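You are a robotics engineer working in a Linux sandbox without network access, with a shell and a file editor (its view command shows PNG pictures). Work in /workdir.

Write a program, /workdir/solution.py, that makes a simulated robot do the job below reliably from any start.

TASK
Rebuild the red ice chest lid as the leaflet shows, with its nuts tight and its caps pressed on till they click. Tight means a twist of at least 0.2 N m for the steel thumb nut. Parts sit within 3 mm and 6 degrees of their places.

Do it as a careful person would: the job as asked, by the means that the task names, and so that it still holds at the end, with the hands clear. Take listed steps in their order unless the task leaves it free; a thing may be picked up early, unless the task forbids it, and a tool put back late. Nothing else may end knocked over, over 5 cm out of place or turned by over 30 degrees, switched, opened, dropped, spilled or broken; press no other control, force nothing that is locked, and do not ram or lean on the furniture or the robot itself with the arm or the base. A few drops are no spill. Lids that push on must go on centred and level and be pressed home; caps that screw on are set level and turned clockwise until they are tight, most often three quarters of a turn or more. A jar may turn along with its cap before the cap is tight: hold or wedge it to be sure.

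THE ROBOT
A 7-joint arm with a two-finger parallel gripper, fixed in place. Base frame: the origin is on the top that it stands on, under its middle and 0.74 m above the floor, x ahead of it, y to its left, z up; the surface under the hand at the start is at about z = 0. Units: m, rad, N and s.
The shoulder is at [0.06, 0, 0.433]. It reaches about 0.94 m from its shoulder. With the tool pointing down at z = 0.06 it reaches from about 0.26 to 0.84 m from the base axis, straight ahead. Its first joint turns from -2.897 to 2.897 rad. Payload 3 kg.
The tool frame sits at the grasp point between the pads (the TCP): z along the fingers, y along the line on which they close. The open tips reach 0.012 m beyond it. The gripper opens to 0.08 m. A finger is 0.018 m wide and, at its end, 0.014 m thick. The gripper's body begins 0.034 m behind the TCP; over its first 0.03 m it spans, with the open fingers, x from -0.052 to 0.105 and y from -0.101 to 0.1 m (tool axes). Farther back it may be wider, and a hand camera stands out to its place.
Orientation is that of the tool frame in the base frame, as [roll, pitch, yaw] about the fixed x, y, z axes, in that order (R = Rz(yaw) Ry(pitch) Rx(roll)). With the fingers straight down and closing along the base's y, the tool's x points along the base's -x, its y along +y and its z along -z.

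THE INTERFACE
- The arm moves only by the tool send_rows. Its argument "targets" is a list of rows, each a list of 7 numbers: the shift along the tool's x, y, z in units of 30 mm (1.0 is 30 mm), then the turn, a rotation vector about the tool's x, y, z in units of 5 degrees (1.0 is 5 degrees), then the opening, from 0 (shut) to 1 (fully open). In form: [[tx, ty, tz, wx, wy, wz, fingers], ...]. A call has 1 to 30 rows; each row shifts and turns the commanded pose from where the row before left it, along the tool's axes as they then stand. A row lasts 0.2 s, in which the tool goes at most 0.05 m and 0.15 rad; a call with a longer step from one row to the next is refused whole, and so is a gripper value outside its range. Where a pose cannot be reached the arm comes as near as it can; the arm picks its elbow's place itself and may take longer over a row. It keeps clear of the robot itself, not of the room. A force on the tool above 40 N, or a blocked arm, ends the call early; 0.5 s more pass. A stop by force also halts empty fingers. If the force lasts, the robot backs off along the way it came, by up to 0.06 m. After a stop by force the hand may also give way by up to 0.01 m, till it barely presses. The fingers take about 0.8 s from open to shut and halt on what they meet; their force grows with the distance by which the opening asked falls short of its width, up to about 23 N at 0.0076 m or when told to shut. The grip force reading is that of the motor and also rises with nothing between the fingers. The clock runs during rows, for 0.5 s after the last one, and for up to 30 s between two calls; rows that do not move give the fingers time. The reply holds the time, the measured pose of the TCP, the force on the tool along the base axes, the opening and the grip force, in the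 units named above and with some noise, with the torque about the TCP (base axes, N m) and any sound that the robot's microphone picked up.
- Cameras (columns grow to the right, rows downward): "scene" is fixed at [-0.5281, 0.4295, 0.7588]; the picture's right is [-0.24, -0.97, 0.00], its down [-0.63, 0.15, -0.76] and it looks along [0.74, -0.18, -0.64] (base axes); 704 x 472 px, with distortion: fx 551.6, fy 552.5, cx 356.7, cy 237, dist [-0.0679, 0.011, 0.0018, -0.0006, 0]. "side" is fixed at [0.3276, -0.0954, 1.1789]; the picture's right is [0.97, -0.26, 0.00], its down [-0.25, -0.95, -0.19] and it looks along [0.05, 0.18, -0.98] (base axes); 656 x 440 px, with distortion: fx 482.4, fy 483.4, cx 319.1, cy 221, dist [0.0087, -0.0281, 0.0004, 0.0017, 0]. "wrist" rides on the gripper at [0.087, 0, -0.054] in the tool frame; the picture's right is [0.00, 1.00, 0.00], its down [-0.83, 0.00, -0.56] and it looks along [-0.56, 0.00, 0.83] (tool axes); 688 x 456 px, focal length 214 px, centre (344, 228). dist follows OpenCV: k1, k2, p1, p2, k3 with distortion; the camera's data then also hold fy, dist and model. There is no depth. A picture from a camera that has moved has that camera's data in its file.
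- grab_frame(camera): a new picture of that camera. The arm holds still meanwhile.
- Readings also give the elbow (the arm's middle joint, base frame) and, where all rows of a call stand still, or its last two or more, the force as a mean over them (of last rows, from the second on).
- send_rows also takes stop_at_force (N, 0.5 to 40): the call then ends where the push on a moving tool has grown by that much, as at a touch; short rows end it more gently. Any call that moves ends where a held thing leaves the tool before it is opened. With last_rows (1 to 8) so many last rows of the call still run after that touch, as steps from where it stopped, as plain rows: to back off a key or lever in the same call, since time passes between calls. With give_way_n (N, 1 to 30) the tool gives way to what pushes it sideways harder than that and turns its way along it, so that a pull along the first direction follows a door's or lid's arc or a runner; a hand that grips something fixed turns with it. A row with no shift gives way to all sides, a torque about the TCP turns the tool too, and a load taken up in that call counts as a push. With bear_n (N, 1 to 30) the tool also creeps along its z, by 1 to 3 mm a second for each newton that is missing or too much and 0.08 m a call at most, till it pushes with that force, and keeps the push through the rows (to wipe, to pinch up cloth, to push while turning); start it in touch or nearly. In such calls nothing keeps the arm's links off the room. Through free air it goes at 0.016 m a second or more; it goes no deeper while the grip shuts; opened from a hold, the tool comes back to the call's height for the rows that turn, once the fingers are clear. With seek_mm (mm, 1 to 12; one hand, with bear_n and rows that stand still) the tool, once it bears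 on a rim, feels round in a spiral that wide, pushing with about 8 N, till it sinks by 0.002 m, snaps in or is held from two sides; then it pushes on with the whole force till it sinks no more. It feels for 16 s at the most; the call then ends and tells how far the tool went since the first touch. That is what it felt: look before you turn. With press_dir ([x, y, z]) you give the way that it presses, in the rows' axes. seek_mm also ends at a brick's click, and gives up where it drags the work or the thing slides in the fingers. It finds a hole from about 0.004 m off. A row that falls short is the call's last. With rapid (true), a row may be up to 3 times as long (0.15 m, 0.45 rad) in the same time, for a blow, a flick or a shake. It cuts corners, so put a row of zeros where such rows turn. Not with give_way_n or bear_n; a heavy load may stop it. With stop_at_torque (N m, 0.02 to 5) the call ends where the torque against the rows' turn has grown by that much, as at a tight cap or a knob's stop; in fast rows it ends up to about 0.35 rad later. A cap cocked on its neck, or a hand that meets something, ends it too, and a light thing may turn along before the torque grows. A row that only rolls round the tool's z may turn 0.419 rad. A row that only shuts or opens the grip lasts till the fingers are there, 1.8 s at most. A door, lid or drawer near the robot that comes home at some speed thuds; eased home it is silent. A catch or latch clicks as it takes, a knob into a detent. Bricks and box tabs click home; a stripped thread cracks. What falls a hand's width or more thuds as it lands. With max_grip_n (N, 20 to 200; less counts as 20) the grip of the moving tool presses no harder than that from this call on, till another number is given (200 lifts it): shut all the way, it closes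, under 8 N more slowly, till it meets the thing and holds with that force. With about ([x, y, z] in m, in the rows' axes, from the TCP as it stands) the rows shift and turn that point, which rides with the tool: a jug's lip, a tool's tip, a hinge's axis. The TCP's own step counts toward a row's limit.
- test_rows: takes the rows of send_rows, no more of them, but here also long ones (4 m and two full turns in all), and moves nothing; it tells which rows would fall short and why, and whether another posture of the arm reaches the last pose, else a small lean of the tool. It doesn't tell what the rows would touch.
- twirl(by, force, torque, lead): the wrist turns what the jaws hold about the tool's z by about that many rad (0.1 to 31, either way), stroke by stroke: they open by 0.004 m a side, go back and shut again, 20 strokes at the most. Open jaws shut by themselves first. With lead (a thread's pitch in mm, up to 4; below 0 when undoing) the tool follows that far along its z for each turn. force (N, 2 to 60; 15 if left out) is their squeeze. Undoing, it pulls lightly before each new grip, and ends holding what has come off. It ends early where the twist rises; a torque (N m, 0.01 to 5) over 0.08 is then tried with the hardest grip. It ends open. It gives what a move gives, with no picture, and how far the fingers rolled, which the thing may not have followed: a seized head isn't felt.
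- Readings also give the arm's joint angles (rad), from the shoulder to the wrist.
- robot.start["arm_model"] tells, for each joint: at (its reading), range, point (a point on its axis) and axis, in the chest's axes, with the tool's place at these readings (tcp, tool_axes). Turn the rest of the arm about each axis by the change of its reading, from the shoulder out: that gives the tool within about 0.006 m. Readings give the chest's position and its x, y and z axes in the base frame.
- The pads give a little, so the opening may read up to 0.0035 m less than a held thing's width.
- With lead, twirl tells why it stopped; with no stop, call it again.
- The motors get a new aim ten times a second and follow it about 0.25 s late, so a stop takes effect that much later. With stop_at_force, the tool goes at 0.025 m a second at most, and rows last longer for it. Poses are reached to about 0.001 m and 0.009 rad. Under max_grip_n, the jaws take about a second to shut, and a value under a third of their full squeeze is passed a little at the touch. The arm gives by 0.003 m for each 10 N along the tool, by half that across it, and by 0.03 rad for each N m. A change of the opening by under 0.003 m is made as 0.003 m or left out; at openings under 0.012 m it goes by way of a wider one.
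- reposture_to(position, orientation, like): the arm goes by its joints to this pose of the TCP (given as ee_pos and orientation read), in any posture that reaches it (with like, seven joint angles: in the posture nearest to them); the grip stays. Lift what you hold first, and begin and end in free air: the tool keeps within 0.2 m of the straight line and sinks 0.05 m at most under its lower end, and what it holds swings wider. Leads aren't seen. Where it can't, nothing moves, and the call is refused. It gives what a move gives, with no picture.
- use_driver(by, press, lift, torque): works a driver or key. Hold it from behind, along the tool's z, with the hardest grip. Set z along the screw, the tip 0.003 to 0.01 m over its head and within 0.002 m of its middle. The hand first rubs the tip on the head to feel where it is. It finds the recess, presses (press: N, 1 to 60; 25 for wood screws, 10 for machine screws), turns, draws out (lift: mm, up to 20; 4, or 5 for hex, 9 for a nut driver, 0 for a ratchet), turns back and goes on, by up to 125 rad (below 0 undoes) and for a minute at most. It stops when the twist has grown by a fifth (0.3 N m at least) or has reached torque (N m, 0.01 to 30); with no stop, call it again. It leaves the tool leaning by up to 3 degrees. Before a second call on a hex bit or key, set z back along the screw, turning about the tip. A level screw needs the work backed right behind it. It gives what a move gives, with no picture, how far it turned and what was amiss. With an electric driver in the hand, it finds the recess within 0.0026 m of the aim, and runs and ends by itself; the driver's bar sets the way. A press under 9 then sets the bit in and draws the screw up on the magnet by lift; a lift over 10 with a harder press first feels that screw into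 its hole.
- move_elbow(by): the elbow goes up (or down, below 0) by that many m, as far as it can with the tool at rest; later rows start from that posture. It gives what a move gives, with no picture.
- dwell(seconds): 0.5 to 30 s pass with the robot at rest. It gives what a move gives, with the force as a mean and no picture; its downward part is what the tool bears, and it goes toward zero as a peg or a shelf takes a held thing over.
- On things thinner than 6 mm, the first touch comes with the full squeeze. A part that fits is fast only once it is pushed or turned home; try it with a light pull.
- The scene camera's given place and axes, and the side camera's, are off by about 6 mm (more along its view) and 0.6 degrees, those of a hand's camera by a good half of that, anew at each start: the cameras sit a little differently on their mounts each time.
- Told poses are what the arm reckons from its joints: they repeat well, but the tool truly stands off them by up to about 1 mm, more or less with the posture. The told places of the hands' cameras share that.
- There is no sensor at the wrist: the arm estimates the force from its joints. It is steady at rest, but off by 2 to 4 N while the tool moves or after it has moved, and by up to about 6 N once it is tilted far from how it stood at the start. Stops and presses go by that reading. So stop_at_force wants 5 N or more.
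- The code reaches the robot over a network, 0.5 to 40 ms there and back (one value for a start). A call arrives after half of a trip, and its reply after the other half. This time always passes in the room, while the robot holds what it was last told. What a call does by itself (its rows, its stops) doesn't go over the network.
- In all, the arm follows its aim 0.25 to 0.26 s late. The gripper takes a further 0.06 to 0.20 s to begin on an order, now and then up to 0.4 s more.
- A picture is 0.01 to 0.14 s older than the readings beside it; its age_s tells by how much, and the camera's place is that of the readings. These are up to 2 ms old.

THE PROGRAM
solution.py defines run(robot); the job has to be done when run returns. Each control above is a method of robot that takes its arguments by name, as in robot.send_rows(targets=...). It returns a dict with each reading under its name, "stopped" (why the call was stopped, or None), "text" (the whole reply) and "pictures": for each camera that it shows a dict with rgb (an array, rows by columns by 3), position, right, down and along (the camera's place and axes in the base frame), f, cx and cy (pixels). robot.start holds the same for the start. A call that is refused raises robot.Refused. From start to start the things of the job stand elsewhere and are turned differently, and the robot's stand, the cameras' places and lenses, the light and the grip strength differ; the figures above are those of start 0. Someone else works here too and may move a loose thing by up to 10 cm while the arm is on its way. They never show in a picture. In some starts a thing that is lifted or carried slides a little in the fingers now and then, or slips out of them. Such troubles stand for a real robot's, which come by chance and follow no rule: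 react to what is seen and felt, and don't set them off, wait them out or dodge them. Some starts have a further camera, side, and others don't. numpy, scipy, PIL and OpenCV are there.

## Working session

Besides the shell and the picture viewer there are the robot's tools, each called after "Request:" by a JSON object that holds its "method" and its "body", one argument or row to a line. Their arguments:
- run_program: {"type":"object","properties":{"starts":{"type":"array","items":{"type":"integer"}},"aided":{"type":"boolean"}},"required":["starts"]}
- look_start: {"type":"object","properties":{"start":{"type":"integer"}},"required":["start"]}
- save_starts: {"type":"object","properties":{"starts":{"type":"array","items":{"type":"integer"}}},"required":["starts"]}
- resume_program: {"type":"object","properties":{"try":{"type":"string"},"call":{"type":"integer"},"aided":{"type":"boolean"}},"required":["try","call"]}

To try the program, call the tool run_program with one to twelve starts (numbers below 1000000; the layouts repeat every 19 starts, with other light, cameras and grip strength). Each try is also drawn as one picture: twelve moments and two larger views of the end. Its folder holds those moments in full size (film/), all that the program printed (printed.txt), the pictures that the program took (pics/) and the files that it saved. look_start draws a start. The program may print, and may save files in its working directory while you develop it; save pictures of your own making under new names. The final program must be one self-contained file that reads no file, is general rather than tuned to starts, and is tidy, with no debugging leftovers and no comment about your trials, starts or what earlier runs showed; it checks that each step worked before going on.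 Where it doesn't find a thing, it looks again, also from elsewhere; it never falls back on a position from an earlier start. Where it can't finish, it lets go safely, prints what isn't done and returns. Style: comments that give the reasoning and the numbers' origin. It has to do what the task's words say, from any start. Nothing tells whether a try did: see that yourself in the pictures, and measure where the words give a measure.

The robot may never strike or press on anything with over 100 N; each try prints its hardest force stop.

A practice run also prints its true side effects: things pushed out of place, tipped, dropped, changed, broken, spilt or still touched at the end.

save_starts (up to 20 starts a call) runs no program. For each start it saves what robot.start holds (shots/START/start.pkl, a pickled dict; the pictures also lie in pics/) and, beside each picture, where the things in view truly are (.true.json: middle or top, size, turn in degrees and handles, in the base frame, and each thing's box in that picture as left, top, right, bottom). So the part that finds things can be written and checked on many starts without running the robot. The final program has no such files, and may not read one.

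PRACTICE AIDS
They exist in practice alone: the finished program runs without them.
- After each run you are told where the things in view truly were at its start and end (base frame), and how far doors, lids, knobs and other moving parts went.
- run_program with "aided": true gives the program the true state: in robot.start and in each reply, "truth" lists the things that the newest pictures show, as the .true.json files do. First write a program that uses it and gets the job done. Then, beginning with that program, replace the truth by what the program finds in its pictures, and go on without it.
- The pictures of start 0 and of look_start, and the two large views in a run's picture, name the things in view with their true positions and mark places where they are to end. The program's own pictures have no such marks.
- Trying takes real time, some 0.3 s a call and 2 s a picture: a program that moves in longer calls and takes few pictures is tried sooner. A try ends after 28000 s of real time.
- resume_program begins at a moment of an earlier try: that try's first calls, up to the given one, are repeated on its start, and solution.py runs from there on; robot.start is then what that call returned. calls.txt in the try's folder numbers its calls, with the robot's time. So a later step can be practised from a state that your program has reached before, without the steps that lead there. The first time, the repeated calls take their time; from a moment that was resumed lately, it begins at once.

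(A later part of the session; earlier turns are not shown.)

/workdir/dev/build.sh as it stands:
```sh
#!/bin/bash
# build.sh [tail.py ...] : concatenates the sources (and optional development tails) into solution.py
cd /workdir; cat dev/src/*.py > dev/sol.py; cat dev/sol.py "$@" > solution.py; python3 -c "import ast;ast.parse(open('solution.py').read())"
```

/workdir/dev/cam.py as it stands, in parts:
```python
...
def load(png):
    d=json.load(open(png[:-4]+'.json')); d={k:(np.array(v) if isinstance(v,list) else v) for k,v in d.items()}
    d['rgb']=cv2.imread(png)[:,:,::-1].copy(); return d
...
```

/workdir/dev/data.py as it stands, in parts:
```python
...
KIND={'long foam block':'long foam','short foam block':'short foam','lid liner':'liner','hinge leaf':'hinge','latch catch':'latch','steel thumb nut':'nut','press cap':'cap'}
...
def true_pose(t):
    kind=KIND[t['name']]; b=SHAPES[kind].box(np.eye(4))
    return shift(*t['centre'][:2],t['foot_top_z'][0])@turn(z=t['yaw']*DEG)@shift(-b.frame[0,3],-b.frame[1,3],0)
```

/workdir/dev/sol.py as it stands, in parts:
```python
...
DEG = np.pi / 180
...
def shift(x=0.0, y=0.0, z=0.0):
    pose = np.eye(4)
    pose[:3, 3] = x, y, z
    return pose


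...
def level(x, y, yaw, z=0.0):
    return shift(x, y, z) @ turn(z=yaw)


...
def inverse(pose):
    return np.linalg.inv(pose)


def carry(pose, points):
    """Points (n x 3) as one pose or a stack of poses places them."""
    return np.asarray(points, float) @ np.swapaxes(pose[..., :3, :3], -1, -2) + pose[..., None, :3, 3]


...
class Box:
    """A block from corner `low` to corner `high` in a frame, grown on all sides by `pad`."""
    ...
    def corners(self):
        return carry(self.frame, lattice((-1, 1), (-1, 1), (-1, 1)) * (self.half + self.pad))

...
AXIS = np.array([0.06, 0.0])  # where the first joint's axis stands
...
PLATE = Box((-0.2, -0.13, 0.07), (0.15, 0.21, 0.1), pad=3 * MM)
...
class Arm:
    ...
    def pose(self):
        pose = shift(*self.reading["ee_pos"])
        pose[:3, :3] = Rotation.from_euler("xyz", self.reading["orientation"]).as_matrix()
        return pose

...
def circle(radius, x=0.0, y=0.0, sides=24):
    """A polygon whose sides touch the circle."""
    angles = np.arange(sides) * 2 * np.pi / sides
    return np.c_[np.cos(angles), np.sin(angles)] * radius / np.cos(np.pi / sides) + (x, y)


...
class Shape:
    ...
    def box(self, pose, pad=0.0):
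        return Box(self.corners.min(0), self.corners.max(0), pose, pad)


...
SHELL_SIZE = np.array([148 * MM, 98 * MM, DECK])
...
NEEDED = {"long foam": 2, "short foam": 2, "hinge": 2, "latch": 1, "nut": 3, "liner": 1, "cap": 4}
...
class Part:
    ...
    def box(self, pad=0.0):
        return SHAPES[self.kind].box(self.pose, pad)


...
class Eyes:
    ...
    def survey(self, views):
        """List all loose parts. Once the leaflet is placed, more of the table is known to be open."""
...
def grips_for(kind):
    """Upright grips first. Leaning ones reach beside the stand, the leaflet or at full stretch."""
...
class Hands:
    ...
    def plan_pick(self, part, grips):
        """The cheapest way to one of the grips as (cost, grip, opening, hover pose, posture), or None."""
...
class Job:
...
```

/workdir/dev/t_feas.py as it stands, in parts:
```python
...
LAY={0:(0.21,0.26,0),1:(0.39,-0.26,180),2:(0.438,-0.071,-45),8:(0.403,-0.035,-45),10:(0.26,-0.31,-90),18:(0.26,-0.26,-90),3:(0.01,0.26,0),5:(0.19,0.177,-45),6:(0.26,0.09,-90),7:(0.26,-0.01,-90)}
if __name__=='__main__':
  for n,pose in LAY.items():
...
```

```bash
cd /workdir; for r in runs/017_*; do echo "== $r"; cat $r/printed.txt | cut -c1-220 | head -40; done; ls runs/017_start46; cat dev/x_carry.py
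```

```text
== runs/017_start29
the fingers closed to 36 mm on the long foam; trying again
no long foam can be reached; trying again
no long foam can be reached; trying again
no long foam can be reached; trying again
no long foam can be reached; trying again
no long foam can be reached; trying again
no long foam can be reached; trying again
no long foam can be reached; trying again
GAVE UP no long foam can be reached
== runs/017_start38
a move with the long foam went wrong: stopped in row 1: the held thing left the tool; the commanded pose is now the measured one; trying again
no long foam is known; trying again
a move with the long foam went wrong: stopped in row 2: the held thing left the tool; the commanded pose is now the measured one; trying again
reposture_to was refused: it found no way there; nothing moved; trying again
the fingers met something on the way down to the short foam; trying again
reposture_to was refused: it found no way there; nothing moved; trying again
no long foam is known; trying again
no long foam is known; trying again
no long foam is known; trying again
no long foam is known; trying again
reposture_to was refused: it found no way there; nothing moved; trying again
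reposture_to was refused: it found no way there; nothing moved; trying again
reposture_to was refused: it found no way there; nothing moved; trying again
reposture_to was refused: it found no way there; nothing moved; trying again
reposture_to was refused: it found no way there; nothing moved; trying again
reposture_to was refused: it found no way there; nothing moved; trying again
reposture_to was refused: it found no way there; nothing moved; trying again
reposture_to was refused: it found no way there; nothing moved; trying again
the hand has no room to turn the nut; trying again
the nut is not where it was seen; trying again
no nut is known; trying again
no nut is known; trying again
no nut is known; trying again
GAVE UP no nut is known
== runs/017_start39
the fingers closed to 35 mm on the short foam; trying again
reposture_to was refused: it found no way there; nothing moved; trying again
reposture_to was refused: it found no way there; nothing moved; trying again
reposture_to was refused: it found no way there; nothing moved; trying again
reposture_to was refused: it found no way there; nothing moved; trying again
reposture_to was refused: it found no way there; nothing moved; trying again
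reposture_to was refused: it found no way there; nothing moved; trying again
reposture_to was refused: it found no way there; nothing moved; trying again
reposture_to was refused: it found no way there; nothing moved; trying again
GAVE UP reposture_to was refused: it found no way there; nothing moved
== runs/017_start40
no long foam is known; trying again
no hinge can be reached; trying again
no hinge can be reached; trying again
no hinge can be reached; trying again
no hinge can be reached; trying again
no hinge can be reached; trying again
no hinge can be reached; trying again
no hinge can be reached; trying again
no hinge can be reached; trying again
GAVE UP no hinge can be reached
== runs/017_start42
no long foam is known; trying again
no long foam is known; trying again
no long foam is known; trying again
no long foam is known; trying again
a move with the short foam went wrong: stopped in row 1: the held thing left the tool; the commanded pose is now the measured one; trying again
no short foam is known; trying again
no short foam is known; trying again
reposture_to was refused: it found no way there; nothing moved; trying again
no long foam is known; trying again
no long foam is known; trying again
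a move with the latch went wrong: it left the fingers; trying again
the liner did not go onto its pins; trying again
the arm was stopped on its way: the held thing left the tool; the commanded pose is now the measured one; trying again
the liner is not where it was seen; trying again
the liner is not where it was seen; trying again
the liner is not where it was seen; trying again
the liner is not where it was seen; trying again
the liner is not where it was seen; trying again
the liner is not where it was seen; trying again
GAVE UP the liner is not where it was seen
== runs/017_start46
no long foam is known; trying again
no long foam is known; trying again
a move with the short foam went wrong: it left the fingers; trying again
a nut did not show its twist
reposture_to was refused: it found no way there; nothing moved; trying again
reposture_to was refused: it found no way there; nothing moved; trying again
reposture_to was refused: it found no way there; nothing moved; trying again
reposture_to was refused: it found no way there; nothing moved; trying again
reposture_to was refused: it found no way there; nothing moved; trying again
ALL DONE
== runs/017_start49
a move with the long foam went wrong: it left the fingers; trying again
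no long foam is known; trying again
a move with the long foam went wrong: it left the fingers; trying again
a move with the long foam went wrong: it left the fingers; trying again
a move with the long foam went wrong: it left the fingers; trying again
a move with the long foam went wrong: it left the fingers; trying again
no long foam is known; trying again
no long foam is known; trying again
no long foam is known; trying again
no long foam is known; trying again
no long foam is known; trying again
no long foam is known; trying again
GAVE UP no long foam is known
== runs/017_start56
the arm was stopped on its way: the held thing left the tool; the commanded pose is now the measured one; trying again
a move with the short foam went wrong: stopped in row 4: the held thing left the tool; the commanded pose is now the measured one; trying again
no short foam is known; trying again
no short foam is known; trying again
no short foam is known; trying again
no short foam is known; trying again
no short foam is known; trying again
the long foam is not where it was seen; trying again
the fingers met something on the way down to the short foam; trying again
the long foam is not where it was seen; trying again
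GAVE UP the long foam is not where it was seen
calls.txt
film
film.png
log.txt
pics
printed.txt
solution.py
state.pkl
def run(robot):
    robot = Logged(robot); arm = Arm(robot, lambda: [])
    def things(*names):
        T = arm.reading.get("truth") or robot.truth
        return [t for t in T if any(n in t["name"] for n in names)]
    def show(*names):
        robot.grab_frame(camera="wrist")
        for t in robot.truth:
            if any(n in t["name"] for n in names): note("   ", t["name"], t["centre"], t["yaw"], t["tilt"], t["foot_top_z"])
    def go(pose):
        q, c = arm.postures([[pose]], arm.opening, [])
        arm.travel(pose, q[0])
    if robot.start["t"] < 1:
        foams = things("foam"); note(foams)
        f = min([t for t in foams if "long" in t["name"]], key=lambda t: abs(np.hypot(t["centre"][0] - .06, t["centre"][1]) - 0.5))
        P = level(*f["centre"][:2], f["yaw"] * DEG)
        for tips, target in ((17, 0), (17, 0.030), (17, 0.033), (12, 0), (17, 0)):
            g = grip_at(0, 0, tips, 90, 41, 0)
            arm.set_fingers(0.056); go(P @ g.pose @ shift(z=-0.06)); arm.move(P @ g.pose)
            arm.set_fingers(target); robot.dwell(seconds=0.6); show("long foam")
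            arm.move(shift(z=0.05) @ arm.aim); show("long foam")
            go(shift(-0.05, 0.1, 0.15) @ P @ turn(z=1.0) @ g.pose); show("long foam")
            go(P @ g.pose @ shift(z=-0.05)); show("long foam")
            arm.move(P @ g.pose @ shift(z=0.002), stop_at_force=6); show("long foam")
            arm.set_fingers(0.045); show("long foam"); arm.move(shift(z=0.06) @ arm.aim); show("long foam")
            f = min(things("long foam"), key=lambda t: np.linalg.norm(np.array(t["centre"]) - P[:3, 3])); P = level(*f["centre"][:2], f["yaw"] * DEG)
        return
    arm.fingers = arm.opening
    S = level(0.4003, -0.0336, -45 * DEG)
    arm.move(shift(z=0.05) @ arm.aim); show("cap", "shell", "liner")
    # press the last cap again
    c = min(things("cap"), key=lambda t: np.linalg.norm(np.array(t["centre"]) - arm.pose[:3, 3]))
    arm.set_fingers(0); g = arm.aim.copy(); g[:3, 3] = c["centre"][0], c["centre"][1], 0.059
    arm.move(shift(z=0.008) @ g); arm.move(shift(z=-0.012) @ g, step=0.002, stop_at_force=30); arm.move(shift(z=0.1) @ g); show("cap")
    for yaw in (90, 0):
        l = things("liner")[0]; L = level(*l["centre"][:2], l["yaw"] * DEG, 0.026)
        g = grip_at(0, 0, 16.5, yaw, 70 if yaw else 17.4, 0)
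        arm.set_fingers(WIDE if yaw else 0.035); go(L @ g.pose @ shift(z=-0.06)); show("shell", "liner"); arm.move(L @ g.pose, stop_at_force=6)
        arm.set_fingers(0); robot.dwell(seconds=0.6); home = arm.aim
        arm.move(shift(z=0.018) @ home, step=0.004); robot.dwell(seconds=1); show("shell", "liner", "cap")
        arm.move(shift(z=0.05) @ home, step=0.01); arm.move(shift(0.03, 0.03, 0.05) @ home @ turn(z=0.5), step=0.015); robot.dwell(seconds=3); show("shell", "liner")
        arm.move(shift(z=0.05) @ home, step=0.015); arm.move(shift(z=0.018) @ home, step=0.01); show("shell", "liner")
        arm.move(shift(z=-0.002) @ home, step=0.003, stop_at_force=15); show("shell", "liner")
        arm.set_fingers(WIDE); arm.move(shift(z=0.08) @ home); show("shell", "liner", "cap", "nut")
```

View /workdir/start0/pics/000_side.png

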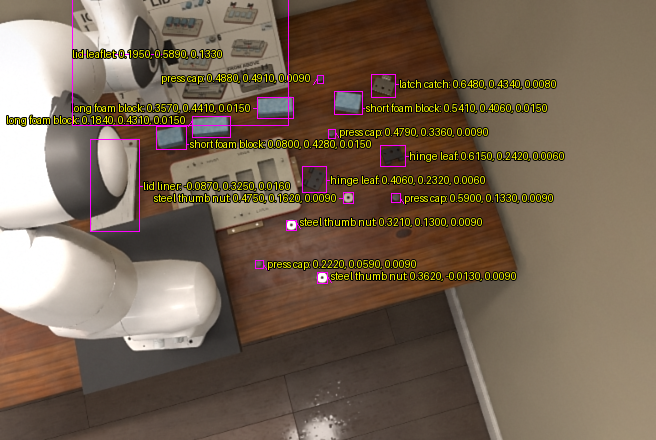

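View /workdir/start0/pics/000_scene.png

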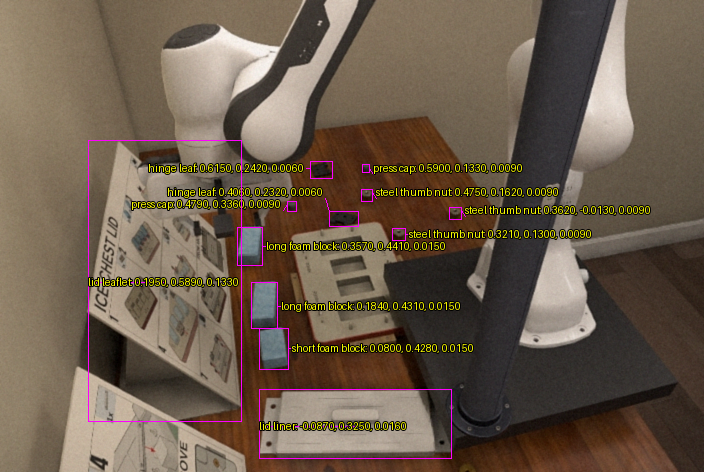

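```bash
cd /workdir/dev; ls ../shots/0 ../shots/0/pics; python3 - <<'E'
import json,glob
for n in (0,2,10):
    T={}
    for f in glob.glob(f'/workdir/shots/{n}/pics/*.true.json'):
        d=json.load(open(f))
        things=d if isinstance(d,list) else d.get('things',d)
        for t in things: T[(t['name'],tuple(t.get('centre',t.get('middle',[]))))]=t
    print(n,len(T)); print(list(T.values())[0]); print(sorted(k[0] for k in T))
E
head -c 1500 ../starts.txt
```

```text
../shots/0:
pics
start.pkl

../shots/0/pics:
000_scene.json
000_scene.png
000_scene.true.json
000_side.json
000_side.png
000_side.true.json
000_wrist.json
000_wrist.png
000_wrist.true.json
0 16
{'name': 'long foam block', 'centre': [0.357, 0.441, 0.015], 'size': [0.041, 0.09, 0.03], 'yaw': 79.0, 'tilt': 0, 'foot_top_z': [0.0, 0.03], 'box': [237, 227, 262, 265]}
['hinge leaf', 'hinge leaf', 'latch catch', 'lid leaflet', 'lid liner', 'long foam block', 'long foam block', 'press cap', 'press cap', 'press cap', 'press cap', 'short foam block', 'short foam block', 'steel thumb nut', 'steel thumb nut', 'steel thumb nut']
2 16
{'name': 'long foam block', 'centre': [0.608, -0.007, 0.015], 'size': [0.041, 0.09, 0.03], 'yaw': 45.0, 'tilt': 0, 'foot_top_z': [0.0, 0.03], 'box': [380, 188, 418, 231]}
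['hinge leaf', 'hinge leaf', 'latch catch', 'lid liner', 'lid shell', 'long foam block', 'long foam block', 'press cap', 'press cap', 'press cap', 'press cap', 'short foam block', 'short foam block', 'steel thumb nut', 'steel thumb nut', 'steel thumb nut']
10 16
{'name': 'long foam block', 'centre': [0.552, -0.597, 0.015], 'size': [0.041, 0.09, 0.03], 'yaw': 84.0, 'tilt': 0, 'foot_top_z': [0.0, 0.03], 'box': [395, 416, 436, 476]}
['hinge leaf', 'hinge leaf', 'latch catch', 'lid liner', 'lid shell', 'long foam block', 'long foam block', 'press cap', 'press cap', 'press cap', 'press cap', 'short foam block', 'short foam block', 'steel thumb nut', 'steel thumb nut', 'steel thumb nut']
0 [0.1343, 0.4667, 0.2535] [3.14, 0.0, -3.14] [1.401, 0.086, 0.012, 2.492, -0.002, 0.562, 1.412] ['scene', 'wrist', 'side'] [((472, 704, 3), 551.6, [-0.53, 0.43, 0.76]), ((456, 688, 3), 213.8, [0.05, 0.47, 0.31]), ((440, 656, 3), 482.4, [0.33, -0.1, 1.18])] [-0.0, 0.0, 0.4331]
     long foam block [0.357, 0.441, 0.015] [0.041, 0.09, 0.03] 79.0 0
     short foam block [0.08, 0.428, 0.015] [0.041, 0.064, 0.03] 89.0 0
     short foam block [0.541, 0.406, 0.015] [0.041, 0.064, 0.03] -114.0 0
     long foam block [0.184, 0.431, 0.015] [0.041, 0.09, 0.03] 80.0 0
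     lid liner [-0.087, 0.325, 0.016] [0.282, 0.105, 0.032] 77.0 0
     hinge leaf [0.406, 0.232, 0.006] [0.05, 0.044, 0.012] 51.0 0
     hinge leaf [0.615, 0.242, 0.006] [0.05, 0.044, 0.012] -177.0 0
     latch catch [0.648, 0.434, 0.008] [0.052, 0.048, 0.015] 145.0 0
     steel thumb nut [0.475, 0.162, 0.009] [0.025, 0.025, 0.018] -116.0 0
     steel thumb nut [0.362, -0.013, 0.009] [0.025, 0.025, 0.018] 170.0 0
     steel thumb nut [0.321, 0.13, 0.009] [0.025, 0.025, 0.018] 109.0 0
     press cap [0.59, 0.133, 0.009] [0.018, 0.018, 0.017] -41.0 0
     press cap [0.488, 0.491, 0.009] [0.018, 0.018, 0.017] -64.0 0
     press cap [0.479, 0.336, 0.009] [0.018, 0.018, 0.017] 142.0 0
     press cap [0.222, 0.059, 0.009] [0.018, 0.018, 0.017] -100.0 0
     lid leaflet [0.195, 0.589, 0.133] [0.42, 0.193, 0.265] 0.0 0
1 [0.3646, -0.2786, 0.3178] [3.141, 0.0, 3.14] [-0.74, -0.225, -0.002, 2.648, 0.0, 0.721, -0.738] ['scene', 'wris
```

```bash
cd /workdir/dev; cat > t_lay.py <<'E'
from data import *
import json
LAY={0:(0.21,0.26,0),1:(0.39,-0.26,180),2:(0.438,-0.071,-45),8:(0.403,-0.035,-45),10:(0.26,-0.31,-90),18:(0.26,-0.26,-90),3:(0.01,0.26,0),5:(0.19,0.177,-45),6:(0.26,0.09,-90),7:(0.26,-0.01,-90)}
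for a,bs in {0:(9,12,16),1:(4,),2:(11,13,14,15),10:(17,)}.items():
    for b in bs: LAY[b]=LAY[a]
def things(n):
    T={}
    for f in glob.glob(f'/workdir/shots/{n}/pics/*.true.json'):
        d=json.load(open(f))
        for t in (d if isinstance(d,list) else d['things']): T[(t['name'],tuple(t['centre']))]=t
    return list(T.values())
if __name__=='__main__':
    ims=[]
    for n in range(19):
        S=level(*LAY[n][:2],LAY[n][2]*DEG); im=np.full((330,440,3),255,np.uint8)
        def px(P): 
            q=carry(inverse(S),P); return np.c_[(q[:,0]+0.47)*400,(0.45-q[:,1])*400].astype(np.int32)
        def poly(box,c,t=1): cv2.polylines(im,[cv2.convexHull(px(box.corners()))],True,c,t)
        poly(PLATE,(0,0,0),2); poly(Box(SHELL_SIZE*(-1,-1,0),SHELL_SIZE,S),(0,0,200),2); poly(Box((-0.39,-0.375,0),(0.62,0.43,0),S),(150,150,150))
        for r in (0.2,0.77): cv2.circle(im,tuple(px([(0.06,0,0)])[0].tolist()),int(r*400),(0,160,0))
        names=[]
        for t in things(n):
            s=np.array(t['size'])/2; c={'long foam block':(255,120,0),'short foam block':(255,200,0),'steel thumb nut':(0,150,255),'press cap':(200,0,200)}.get(t['name'],(60,60,60))
            if t['name'] not in KIND and t['name'] not in('lid shell','lid leaflet'): names.append((t['name'],carry(inverse(S),[t['centre']])[0,:2].round(2).tolist())); c=(0,0,255)
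            poly(Box(-s,s,level(*t['centre'][:2],t['yaw']*DEG)),c,2 if t['name'] in KIND else 1)
        print(n,sum(t['name'] in KIND for t in things(n)),names)
        cv2.putText(im,str(n),(5,25),0,0.9,(0,0,0),2); ims.append(im)
    ims.append(ims[0]*0+255)
    cv2.imwrite('/tmp/lay.png',np.vstack([np.hstack(ims[i:i+4]) for i in range(0,20,4)]))
E
python3 t_lay.py
```

```text
0 15 []
1 15 []
2 15 []
3 15 []
4 15 []
5 15 []
6 15 []
7 15 []
8 15 []
9 15 []
10 15 []
11 15 []
12 15 []
13 15 []
14 15 []
15 15 []
16 15 []
17 15 []
18 15 []
```

View /tmp/lay.png

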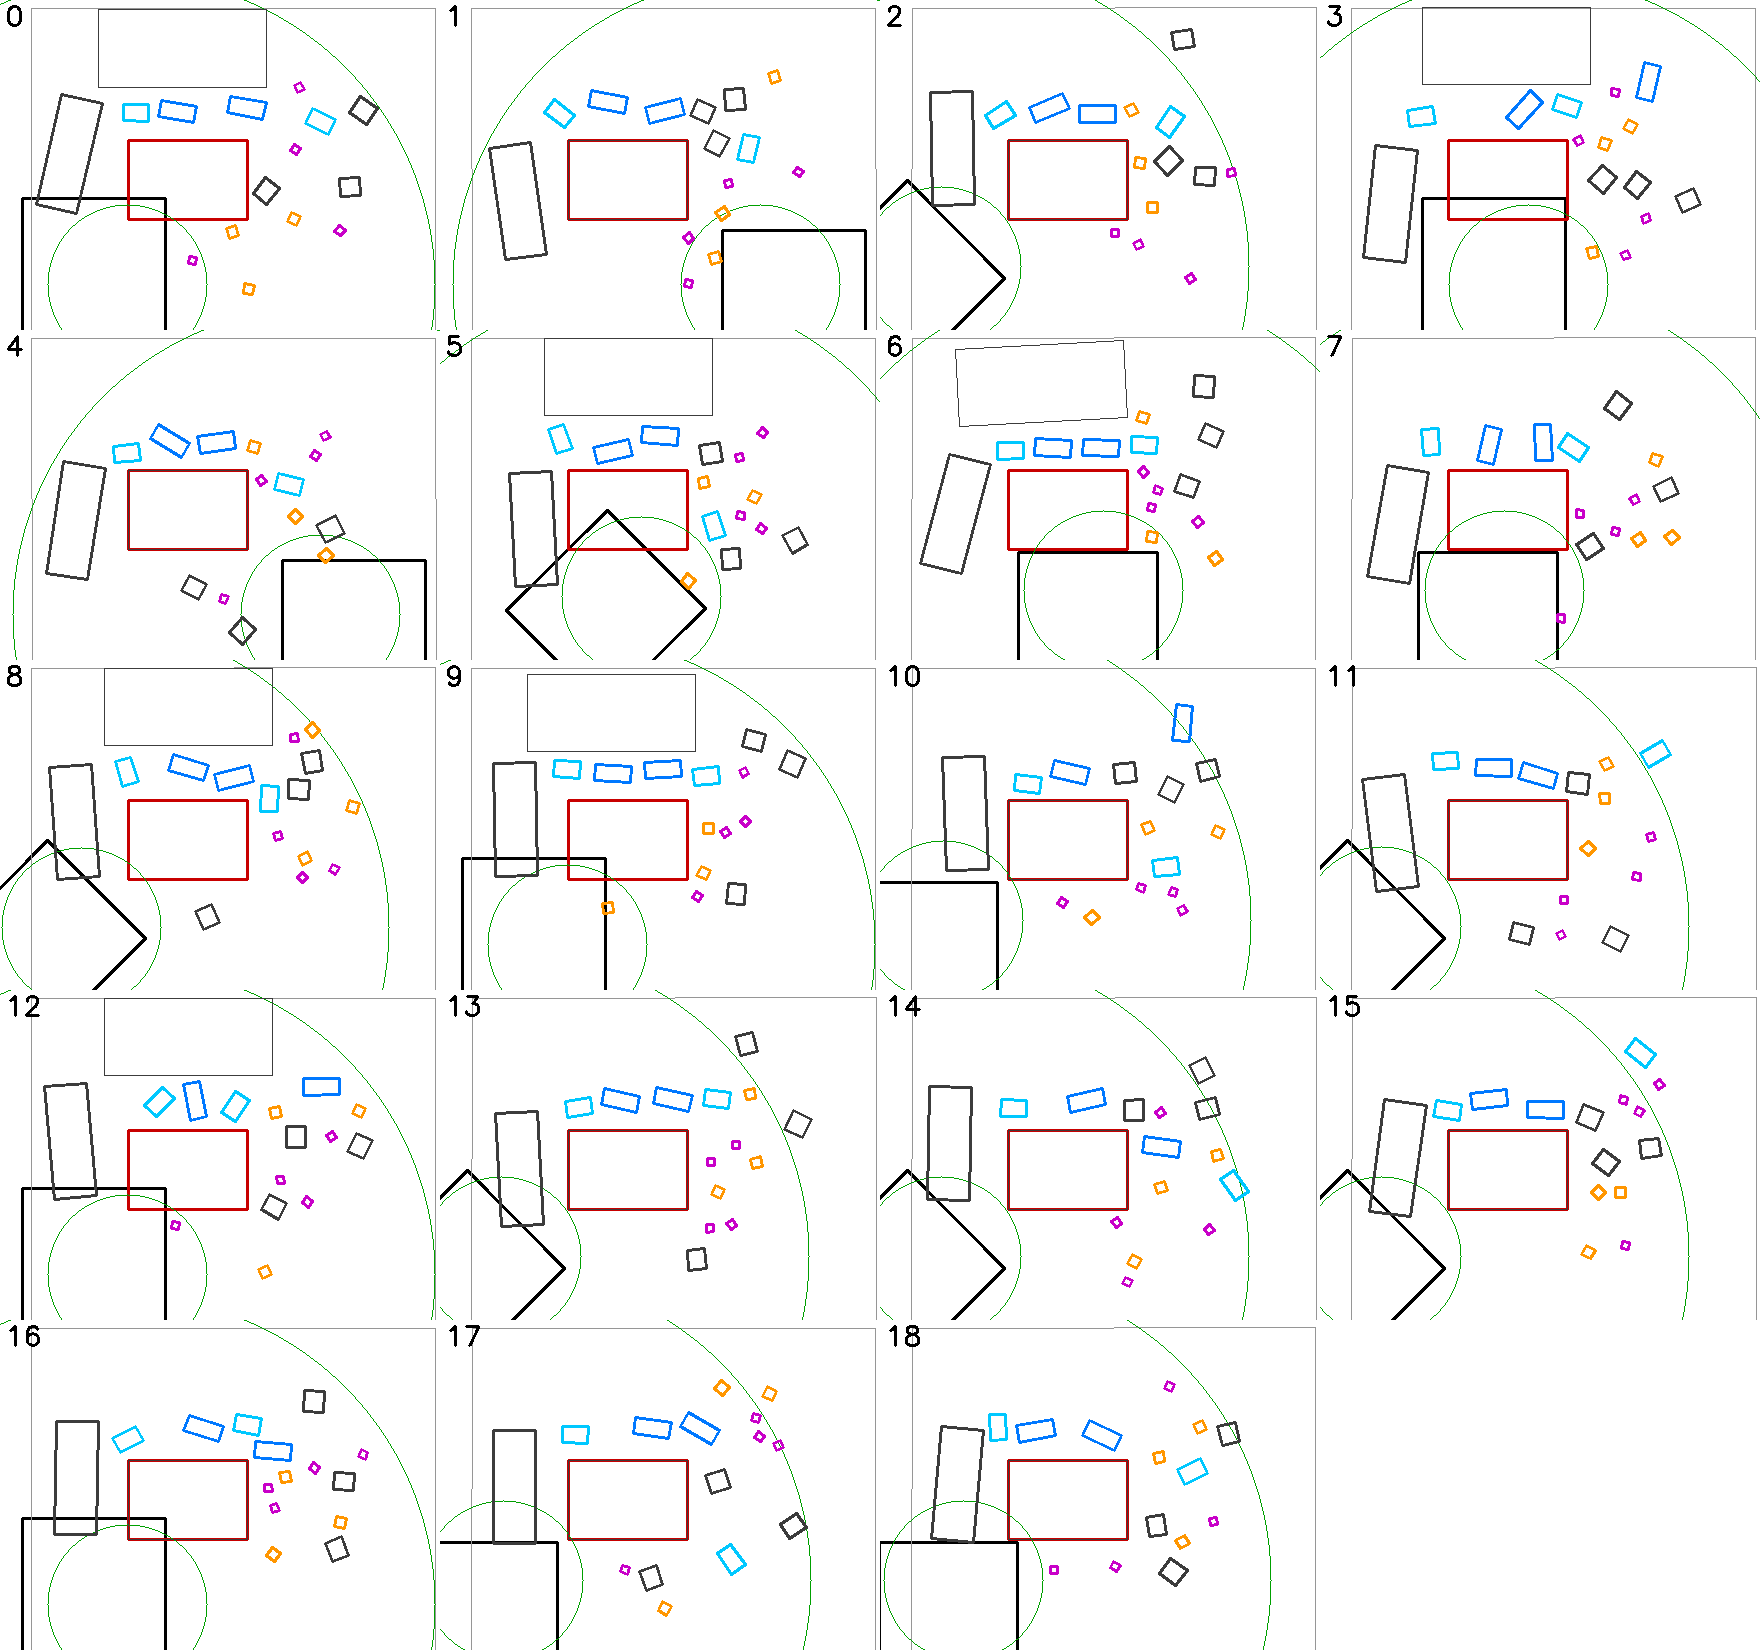

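```bash
cd /workdir; grep -n -E "=====|inhand|^## |^# down|^# felt" runs/017_start42/log.txt | awk '{k=$0; sub(/^[0-9]+:/,"",k); if (k!=p) print; p=k}' | cut -c1-150 | sed -n 1,150p
```

```text
46:# ===== long foam 25
65:##  no long foam is known; trying again
247:   inhand [117.9 -18.3  53.1] yaw -37.5 tilt 0
249:   inhand [173.2  46.  110.9] yaw 58.6 tilt 0
251:   inhand [173.2  46.2  62.3] yaw 58.6 tilt 0
255:   inhand [172.6  45.1  29.8] yaw 58.7 tilt 0
257:   inhand [172.6  45.8  12.6] yaw 58.7 tilt 0
258:# down [ 0.27 -0.1   0.5 ] [-0.03  0.06  0.1 ]
260:   inhand [172.6  45.8  12.5] yaw 58.7 tilt 0
270:# ===== short foam 87
284:   inhand [ 0.2  0.1 -0.1] yaw -0.0 tilt 0
285:##  a move with the short foam went wrong: stopped in row 1: the held thing left the tool; the commanded pose is now the measured one; trying agai
287:   inhand [0.2 0.1 0.1] yaw -0.0 tilt 0
289:   inhand [ 0.4 -0.3 -0.4] yaw 0.3 tilt 0
291:   inhand [ 0.7 -0.4 -1.1] yaw 0.2 tilt 0
293:   inhand [-0.  -0.1 -1.1] yaw 0.2 tilt 0
304:   inhand [ 0.   0.1 -0.1] yaw 0.2 tilt 0
306:   inhand [-0.1  0.6 -0.2] yaw -0.5 tilt 0
308:   inhand [-0.3  0.8 -0.2] yaw -0.3 tilt 0
312:   inhand [-0.   0.4 -0.3] yaw -0.3 tilt 0
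314:   inhand [ 0.5 -0.1 -0.6] yaw -0.3 tilt 0
315:# down [-0.4   0.06  0.3 ] [-0.21 -0.12  0.2 ]
317:   inhand [ 0.6 -0.2  3.4] yaw -0.3 tilt 0
328:# ===== short foam 91
333:##  no short foam is known; trying again
399:##  reposture_to was refused: it found no way there; nothing moved; trying again
413:   inhand [ -51.7 -163.5   44.9] yaw -59.7 tilt 0
415:   inhand [  0.1 -56.8  53.9] yaw -0.2 tilt 0
419:   inhand [  0.8 -57.1  22.3] yaw -0.4 tilt 0
421:   inhand [  0.5 -57.2  15.3] yaw -0.4 tilt 0
422:# down [ 0.19 -0.57 11.9 ] [ 0.21 -0.    0.05]
424:   inhand [  0.5 -57.3  15.2] yaw -0.4 tilt 0
434:# ===== long foam 124
439:##  no long foam is known; trying again
506:   inhand [ 0.5 -0.1 -0.6] yaw 0.2 tilt 0
508:   inhand [0.  0.7 0.1] yaw -0.3 tilt 0
510:   inhand [-0.6  1.   0.1] yaw -0.3 tilt 0
514:   inhand [-0.6  0.3 -0.6] yaw -0.3 tilt 0
516:   inhand [-0.6  0.  -0.1] yaw -0.3 tilt 0
517:# down [ 0.14 -0.23 -0.2 ] [-0.32 -0.   -0.03]
519:   inhand [0.4 1.1 2.9] yaw 0.7 tilt 0
530:# ===== hinge 156
540:   inhand [ 1.5 -0.2 -0.1] yaw 0.4 tilt 0
542:   inhand [-0.  -0.1  1.6] yaw 0.6 tilt 4
544:   inhand [-0.1 -0.4  2. ] yaw 0.5 tilt 4
548:   inhand [ 0.6 -0.8  2.7] yaw 0.5 tilt 8
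550:   inhand [ 0.6 -0.3  2.6] yaw 0.5 tilt 7
551:# down [-0.24 -0.72  4.6 ] [-0.21 -0.06 -0.16]
553:   inhand [-0.1  0.   1.7] yaw 0.4 tilt 0
554:# felt [1.46 1.28 1.3 ]
556:   inhand [ 0.  -1.   1.6] yaw 0.4 tilt 0
563:# ===== hinge 158
573:   inhand [-0.1  1.   0.2] yaw -0.0 tilt 0
575:   inhand [0.1 0.9 0.1] yaw -0.6 tilt 0
577:   inhand [-0.1  0.9 -0.3] yaw -0.1 tilt 0
581:   inhand [-0.2  0.5  0. ] yaw -0.5 tilt 0
583:   inhand [0.2 0.2 0. ] yaw -0.5 tilt 0
584:# down [-0.27 -0.22  0.  ] [-0.03  0.    0.05]
586:   inhand [ 0.2  0.1 -0.1] yaw -0.5 tilt 0
593:# ===== latch 161
604:   inhand [16.9  6.  53.1] yaw -3.3 tilt 3
605:##  a move with the latch went wrong: it left the fingers; trying again
624:   inhand [-0.8  0.8 -0. ] yaw 0.4 tilt 0
626:   inhand [-0.1  0.6 -0.1] yaw 1.0 tilt 4
628:   inhand [-0.4  0.8 -0.6] yaw 0.7 tilt 0
632:   inhand [0.1 0.8 0.2] yaw 0.6 tilt 0
634:   inhand [-0.3  1.  -0.4] yaw 0.6 tilt 0
635:# down [-0.09 -0.6   0.1 ] [-0.02 -0.23 -0.06]
637:   inhand [-0.3  1.  -0.5] yaw 0.6 tilt 0
644:# ===== nut 168
654:   inhand [ 2.5  0.3 -0.1] yaw 71.6 tilt 0
656:   inhand [1.7 0.5 0.3] yaw 71.5 tilt 0
660:   inhand [ 2.3 -0.  -0.3] yaw 71.6 tilt 0
662:   inhand [ 1.3 -0.1  0.6] yaw 74.7 tilt 0
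663:# down [-1.28  0.3   6.6 ] [-0.09 -0.06  0.09]
739:# ===== nut 170
749:   inhand [-1.1  0.   0.3] yaw 44.6 tilt 0
751:   inhand [-0.  -0.4  0.1] yaw 44.7 tilt 0
755:   inhand [-0.3 -0.1 -0.2] yaw 44.8 tilt 0
757:   inhand [ 1.1 -0.4  0.2] yaw 44.8 tilt 0
758:# down [-0.17 -0.34  6.2 ] [-0.09  0.   -0.02]
818:# ===== nut 172
828:   inhand [-0.7  0.4 -0.1] yaw 43.4 tilt 0
830:   inhand [-0.   0.   0.1] yaw 43.0 tilt 0
832:   inhand [-0.4 -0.6 -0.3] yaw 42.9 tilt 0
845:   inhand [-0.1 -0.3  0.2] yaw 43.0 tilt 0
847:   inhand [-0.4 -0.8  0.2] yaw 43.5 tilt 0
849:   inhand [-0.2 -0.2  0.3] yaw 38.8 tilt 0
853:   inhand [-0.9 -0.9 -0.5] yaw 37.9 tilt 0
855:   inhand [-0.  -0.9  0.6] yaw 37.9 tilt 0
856:# down [-0.88 -0.15  6.6 ] [ 0.21  0.06 -0.19]
912:# ===== liner 174
922:   inhand [ 2.   0.6 -0.5] yaw 0.1 tilt 0
924:   inhand [ 1.2  0.1 -0.4] yaw -0.1 tilt 0
926:   inhand [ 1.1 -0.5  0. ] yaw -0.1 tilt 0
930:   inhand [ 1.7 -0.1  0.1] yaw -0.2 tilt 0
932:   inhand [ 1.2 -0.7  0. ] yaw -0.1 tilt 0
933:# down [ 0.34 -0.06 16.5 ] [-0.09  0.11 -0.02]
935:   inhand [ 0.9 -0.8 -0.3] yaw -0.0 tilt 0
936:# felt [-3.06 -1.96 11.2 ]
937:##  the liner did not go onto its pins; trying again
939:   inhand [ 1.6 -0.3 -0.4] yaw -0.0 tilt 0
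941:   inhand [ 1.4 -0.  -0.3] yaw -0.2 tilt 0
943:   inhand [ 1.4 -0.3  0.3] yaw -0.1 tilt 0
945:   inhand [ 1.  -0.7 -0.2] yaw -0.1 tilt 0
947:   inhand [ 0.4 -1.2 -0.4] yaw -0.1 tilt 0
958:   inhand [ 2.9  0.2 -1. ] yaw -0.1 tilt 0
960:   inhand [-18.1  13.5  76.3] yaw -9.2 tilt 19
961:##  the arm was stopped on its way: the held thing left the tool; the commanded pose is now the measured one; trying again
974:##  the liner is not where it was seen; trying again
1040:##  GAVE UP the liner is not where it was seen
```

```bash
cd /workdir; bash dev/build.sh; cd dev; cat > t_pick.py <<'E'
from t_lay import *
class R:
    class Refused(Exception): pass
def world(n):
    r=R(); r.start=pickle.load(open(f'/workdir/shots/{n}/start.pkl','rb')); pose=LAY[n]
    job=Job(r); b=job.bench; b.frame=b.nest=b.shell=level(pose[0],pose[1],pose[2]*DEG); b.bounds=[0.62,-0.375,0.43]; b.leaflet=b.frame@shift(y=0.237)
    b.loose=[Part(KIND[t['name']],true_pose(t),1) for t in things(n) if t['name'] in KIND]
    b.wood=np.ones((len(b.LINE),)*2,bool)
    return job
if __name__=='__main__':
  for n in map(int,sys.argv[1:]):
    job=world(n); out=[]
    for kind in NEEDED:
        while True:
            parts=[p for p in job.bench.loose if p.kind==kind]
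            if not parts: break
            plans=[(pl,p) for p in parts if (pl:=job.hands.plan_pick(p,grips_for(kind)))]
            if not plans:
                for p in parts: out.append(f"!!{kind}@{p.pose[:2,3].round(3)} r={np.linalg.norm(p.pose[:2,3]-AXIS):.2f}"); job.bench.loose.remove(p)
                break
            pl,p=min(plans,key=lambda i:i[0][0]); job.bench.loose.remove(p)
            if pl[1].price>=1 or abs(pl[4][2])>1 or abs(pl[4][4])>1.7: out.append(f"{kind} r={np.linalg.norm(p.pose[:2,3]-AXIS):.2f} {pl[1].style} q3={pl[4][2]:.1f} q4={pl[4][3]:.1f} q5={pl[4][4]:.1f} q6={pl[4][5]:.1f}")
    print(n,*out,sep='\n     ',flush=True)
E
(python3 t_pick.py 0 1 2 3 4 5 6 7 8 9 > /tmp/p1.txt &  python3 t_pick.py 10 11 12 13 14 15 16 17 18 > /tmp/p2.txt; wait); cat /tmp/p1.txt /tmp/p2.txt
```

```text
0
     long foam r=0.53 (2, 0, -15) q3=0.2 q4=2.4 q5=0.1 q6=-0.1
     long foam r=0.45 (2, 0, -15) q3=0.1 q4=2.7 q5=-0.0 q6=-0.3
     cap r=0.17 (9, 0, 0) q3=-0.2 q4=2.9 q5=2.6 q6=0.1
1
     long foam r=0.49 (2, 0, 15) q3=-0.2 q4=2.5 q5=-0.0 q6=-0.2
     !!long foam@[ 0.44 -0.46] r=0.59
     nut r=0.20 (9, 30, 0) q3=-0.3 q4=2.8 q5=-0.2 q6=0.4
     nut r=0.13 (9, 43, 0) q3=-0.1 q4=2.8 q5=-0.2 q6=0.6
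     cap r=0.26 (9, 0, 0) q3=-0.1 q4=2.7 q5=2.0 q6=0.0
     cap r=0.21 (9, 0, 0) q3=0.1 q4=2.8 q5=-2.4 q6=0.1
     cap r=0.18 (9, 0, 0) q3=0.2 q4=2.8 q5=-2.5 q6=0.1
2
     long foam r=0.48 (2, 0, -15) q3=0.4 q4=2.5 q5=0.1 q6=0.0
     long foam r=0.55 (2, 0, 15) q3=0.4 q4=2.4 q5=0.1 q6=0.0
     !!hinge@[ 0.9  -0.02] r=0.84
3
     nut r=0.18 (9, 0, 0) q3=0.2 q4=2.8 q5=-2.5 q6=0.1
     liner r=0.40 (16.5, 43, 0) q3=0.8 q4=2.2 q5=-0.2 q6=0.9
     cap r=0.25 (9, 0, 0) q3=-0.1 q4=2.7 q5=2.0 q6=0.0
4
     !!long foam@[ 0.32 -0.43] r=0.50
     hinge r=0.19 (1.5, 0, 0) q3=0.3 q4=2.8 q5=-2.4 q6=0.2
     latch r=0.22 (1.5, 0, 0) q3=-0.2 q4=2.8 q5=2.2 q6=0.1
     nut r=0.25 (9, 0, 0) q3=-0.1 q4=2.7 q5=2.0 q6=0.1
     nut r=0.15 (9, 43, 0) q3=-0.0 q4=2.7 q5=-0.0 q6=0.7
     cap r=0.24 (9, 0, 0) q3=0.1 q4=2.8 q5=-2.1 q6=0.1
5
     !!long foam@[0.38 0.25] r=0.41
     short foam r=0.25 (17, 0, 0) q3=-0.1 q4=2.8 q5=2.0 q6=0.0
     hinge r=0.25 (1.5, 0, 0) q3=-0.1 q4=2.7 q5=2.1 q6=0.1
     nut r=0.12 (9, 43, 0) q3=-0.1 q4=2.8 q5=-0.1 q6=0.6
6
     nut r=0.18 (9, 30, 0) q3=0.1 q4=2.9 q5=0.1 q6=0.5
     !!nut@[ 0.49 -0.1 ] r=0.44
     cap r=0.24 (9, 0, 0) q3=-0.2 q4=2.8 q5=2.1 q6=0.1
7
     hinge r=0.24 (1.5, 0, 0) q3=-0.0 q4=2.7 q5=-2.2 q6=-0.0
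     cap r=0.27 (9, 0, 0) q3=0.0 q4=2.7 q5=-1.9 q6=0.0
     cap r=0.16 (9, 43, 0) q3=-0.1 q4=2.7 q5=-0.1 q6=0.7
8
     long foam r=0.48 (2, 0, -15) q3=0.2 q4=2.6 q5=0.0 q6=-0.2
     liner r=0.26 (16.5, 0, 0) q3=0.0 q4=2.8 q5=-1.9 q6=0.0
9
     long foam r=0.44 (2, 0, -15) q3=0.1 q4=2.7 q5=-0.0 q6=-0.3
     long foam r=0.50 (2, 0, -15) q3=0.3 q4=2.5 q5=0.1 q6=-0.1
     hinge r=0.68 (1.5, 0, 0) q3=0.0 q4=1.6 q5=-0.0 q6=0.6
     nut r=0.13 (9, 43, 0) q3=0.2 q4=2.8 q5=0.2 q6=0.6
10
     long foam r=0.48 (17, -15, 0) q3=0.2 q4=2.2 q5=0.2 q6=0.5
     long foam r=0.77 (2, 25, 15) q3=0.3 q4=1.2 q5=0.3 q6=0.8
     liner r=0.27 (16.5, 0, 0) q3=-0.1 q4=2.7 q5=-1.8 q6=-0.0
11
     long foam r=0.49 (2, 0, -15) q3=0.3 q4=2.5 q5=0.1 q6=-0.1
     short foam r=0.81 (17, -15, 0) q3=-0.0 q4=1.2 q5=-0.0 q6=0.5
     liner r=0.24 (16.5, 0, 0) q3=0.1 q4=2.8 q5=-2.0 q6=0.0
12
     !!cap@[0.18 0.12] r=0.17
13
     long foam r=0.49 (2, 0, -15) q3=0.3 q4=2.5 q5=0.0 q6=-0.2
     !!long foam@[ 0.64 -0.03] r=0.58
     !!hinge@[ 0.88 -0.06] r=0.82
     latch r=0.82 (1.5, 30, 0) q3=-0.4 q4=1.2 q5=-0.2 q6=0.5
     liner r=0.22 (16.5, 0, 0) q3=-0.0 q4=2.8 q5=2.3 q6=0.0
14
     long foam r=0.53 (2, 0, -15) q3=0.4 q4=2.4 q5=0.1 q6=0.1
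     hinge r=0.79 (1.5, -15, 0) q3=-0.0 q4=1.3 q5=-0.0 q6=0.5
15
     long foam r=0.48 (2, 0, 15) q3=0.4 q4=2.5 q5=0.1 q6=-0.1
     short foam r=0.82 (2, 0, 25) q3=0.1 q4=1.3 q5=0.1 q6=0.3
     liner r=0.25 (16.5, 0, 0) q3=0.1 q4=2.8 q5=-2.0 q6=0.0
     cap r=0.82 (9, -15, 0) q3=0.0 q4=1.1 q5=0.0 q6=0.6
16
     long foam r=0.48 (2, 0, -15) q3=0.1 q4=2.6 q5=0.0 q6=-0.3
17
     long foam r=0.53 (2, 0, 15) q3=0.3 q4=2.4 q5=0.1 q6=-0.0
     nut r=0.81 (9, -15, 0) q3=0.0 q4=1.2 q5=0.0 q6=0.5
     !!nut@[ 0.54 -0.55] r=0.73
     liner r=0.23 (16.5, 0, 0) q3=0.1 q4=2.8 q5=-2.1 q6=0.1
18
     long foam r=0.41 (2, 0, 15) q3=0.4 q4=2.7 q5=0.0 q6=-0.2
     liner r=0.24 (16.5, 0, 0) q3=0.1 q4=2.8 q5=-2.1 q6=0.1
     cap r=0.23 (9, 0, 0) q3=0.1 q4=2.8 q5=-2.3 q6=0.0
     cap r=0.71 (9, 43, 0) q3=0.6 q4=1.6 q5=0.4 q6=0.6
```

```bash
cd /workdir/dev; cat > t_leaf.py <<'E'
from t_lay import *
import os
found={}
def add(n,ts):
    for t in ts or []:
        if t['name'] in('lid leaflet','lid shell'): found.setdefault((n%19,t['name']),set()).add((tuple(t['centre'][:2]),t['yaw']))
for n in range(19): add(n,things(n))
for r in sorted(glob.glob('/workdir/runs/*')):
    n=int(r.split('start')[1])
    if os.path.exists(r+'/state.pkl'):
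        for p in pickle.load(open(r+'/state.pkl','rb'))['pics'][:25]: add(n,p['truth'])
    if os.path.exists(r+'/survey.pkl'):
        for p,tr,op,pose in pickle.load(open(r+'/survey.pkl','rb'))['log']: add(n,tr)
for (n,name),v in sorted(found.items()):
    S=level(*LAY[n][:2],LAY[n][2]*DEG)
    print(n,name,[(carry(inverse(S),[(*c,0)])[0,:2].round(3).tolist(),y-LAY[n][2]) for c,y in v])
E
python3 t_leaf.py; grep -h REFUSED ../runs/017*/log.txt | cut -c1-330 | awk 'NR%3==1' | head -20
```

```text
0 lid leaflet [([-0.015, 0.329], 0.0), ([-0.016, 0.329], 0.0)]
0 lid shell [([0.0, 0.0], 0.0)]
1 lid leaflet [([0.006, 0.338], 0.0)]
1 lid shell [([0.0, 0.0], 0.0)]
2 lid leaflet [([0.0, 0.332], 0.0)]
2 lid shell [([0.0, 0.0], 0.0), ([0.0, 0.001], 0.0)]
3 lid leaflet [([-0.003, 0.336], 0.0)]
3 lid shell [([0.0, 0.0], 0.0)]
4 lid leaflet [([0.01, 0.336], -360.0)]
4 lid shell [([0.0, 0.0], 0.0)]
5 lid leaflet [([0.001, 0.332], 0.0)]
5 lid shell [([0.001, 0.001], 0.0)]
6 lid leaflet [([-0.067, 0.316], 3.0)]
6 lid shell [([0.0, 0.0], 0.0)]
7 lid leaflet [([0.0, 0.332], 0.0)]
7 lid shell [([0.0, 0.0], 0.0)]
8 lid leaflet [([0.001, 0.332], 0.0)]
8 lid shell [([-0.0, 0.0], 0.0)]
9 lid leaflet [([-0.042, 0.317], 0.0)]
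10 lid leaflet [([0.01, 0.333], -1.0)]
10 lid shell [([0.0, 0.0], 0.0)]
11 lid leaflet [([0.0, 0.332], 0.0)]
11 lid shell [([0.0, 0.0], 0.0)]
12 lid leaflet [([0.0, 0.332], 0.0)]
13 lid shell [([0.0, 0.0], 0.0)]
14 lid shell [([0.0, 0.0], 0.0)]
15 lid shell [([0.0, 0.0], 0.0)]
16 lid shell [([0.0, 0.0], 0.0)]
17 lid leaflet [([-0.022, 0.334], 0.0)]
17 lid shell [([0.0, 0.0], 0.0), ([0.0, 0.001], 0.0)]
18 lid leaflet [([-0.005, 0.331], 0.0)]
18 lid shell [([0.0, 0.0], 0.0), ([0.0, -0.001], 0.0)]
120 reposture_to {'position': [0.12100506416863588, 0.28107112633674936, 0.2108001389150955], 'like': [2.292183557754626, -0.46326138175194886, -1.2404423281154784, 2.99687, -0.9947910652049375, 0.530635984248447, -2.695570766727885], 'orientation': [-3.1415926196095687, 0.004002197944022345, 1.5685168153677291]} REFUSED it foun
390 reposture_to {'position': [0.2089097008088842, 0.17287763412351986, 0.20968550753238202], 'like': [1.9590761498111005, 0.12445184913638793, -1.2082198289736716, 2.729596336898792, -2.82234, -0.3882832878462516, 0.454431171210437], 'orientation': [-3.1414542848016103, 0.003954482672485993, 0.0018549965135539193]} REFUSED it f
431 reposture_to {'position': [0.32674586243786563, 0.3091627545783046, 0.1397867370295469], 'like': [1.24251387887404, 0.6436236670845954, -0.521504856621588, 2.1160214596749554, -2.516061915186303, -0.53596, 0.2542520903297521], 'orientation': [-3.1414575960280042, -4.520826110954168e-05, 0.0018551188217887926]} REFUSED it fou
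616 reposture_to {'position': [0.20792486336610813, 0.18507129820730778, 0.10459989211130344], 'like': [-0.22532124351737126, 0.4594053442219654, 0.6579040253897538, 2.867767423462124, -1.9021722479157992, 0.29112595348210574, -1.3653752452398873], 'orientation': [3.141592653589631, 0.002001068226804348, 0.5204835669310386]} REF
504 reposture_to {'position': [0.36043930884310066, -0.08488310214306902, 0.07040002909959733], 'like': [-0.27473811162636325, 0.5030257386672999, 4.293877849154927e-05, 2.851033433376318, 0.00016341561101826846, -0.2125746538436636, -1.583966674749082], 'orientation': [3.141592653589301, 2.2450561907305655e-06, -1.8325957145949
507 reposture_to {'position': [0.3605145328906672, -0.08516384211053725, 0.07040002909959733], 'like': [-0.2757805867526589, 0.5030263848606844, -7.821459929373617e-06, 2.850936118163476, 6.361640107550669e-05, -0.21247997652141454, 0.5094390317654759], 'orientation': [3.1415926535893015, 2.2450561907305655e-06, 2.35619449019147
317 reposture_to {'position': [0.4190080458654258, -0.42108733686004346, 0.15399999999852731], 'like': [-0.8649725670120924, 0.5000170333192377, -2.876735302290515e-05, 2.191369390198639, 4.918654151630207e-06, 0.4502297984782506, -0.34708809978540217], 'orientation': [-3.1415926535668337, 6.357803172818421e-11, 2.62371238959906
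558 reposture_to {'position': [0.290222094130717, 0.032966124418366605, 0.2235001786127631], 'like': [1.5453977131838137, 0.1312379537669772, -1.5121751928820115, 2.7180603234442633, -2.82234, -0.4337735395928696, -1.0419342449614546], 'orientation': [-3.141592652742503, -0.002003187147273433, 0.7846011190836613]} REFUSED it fou
```

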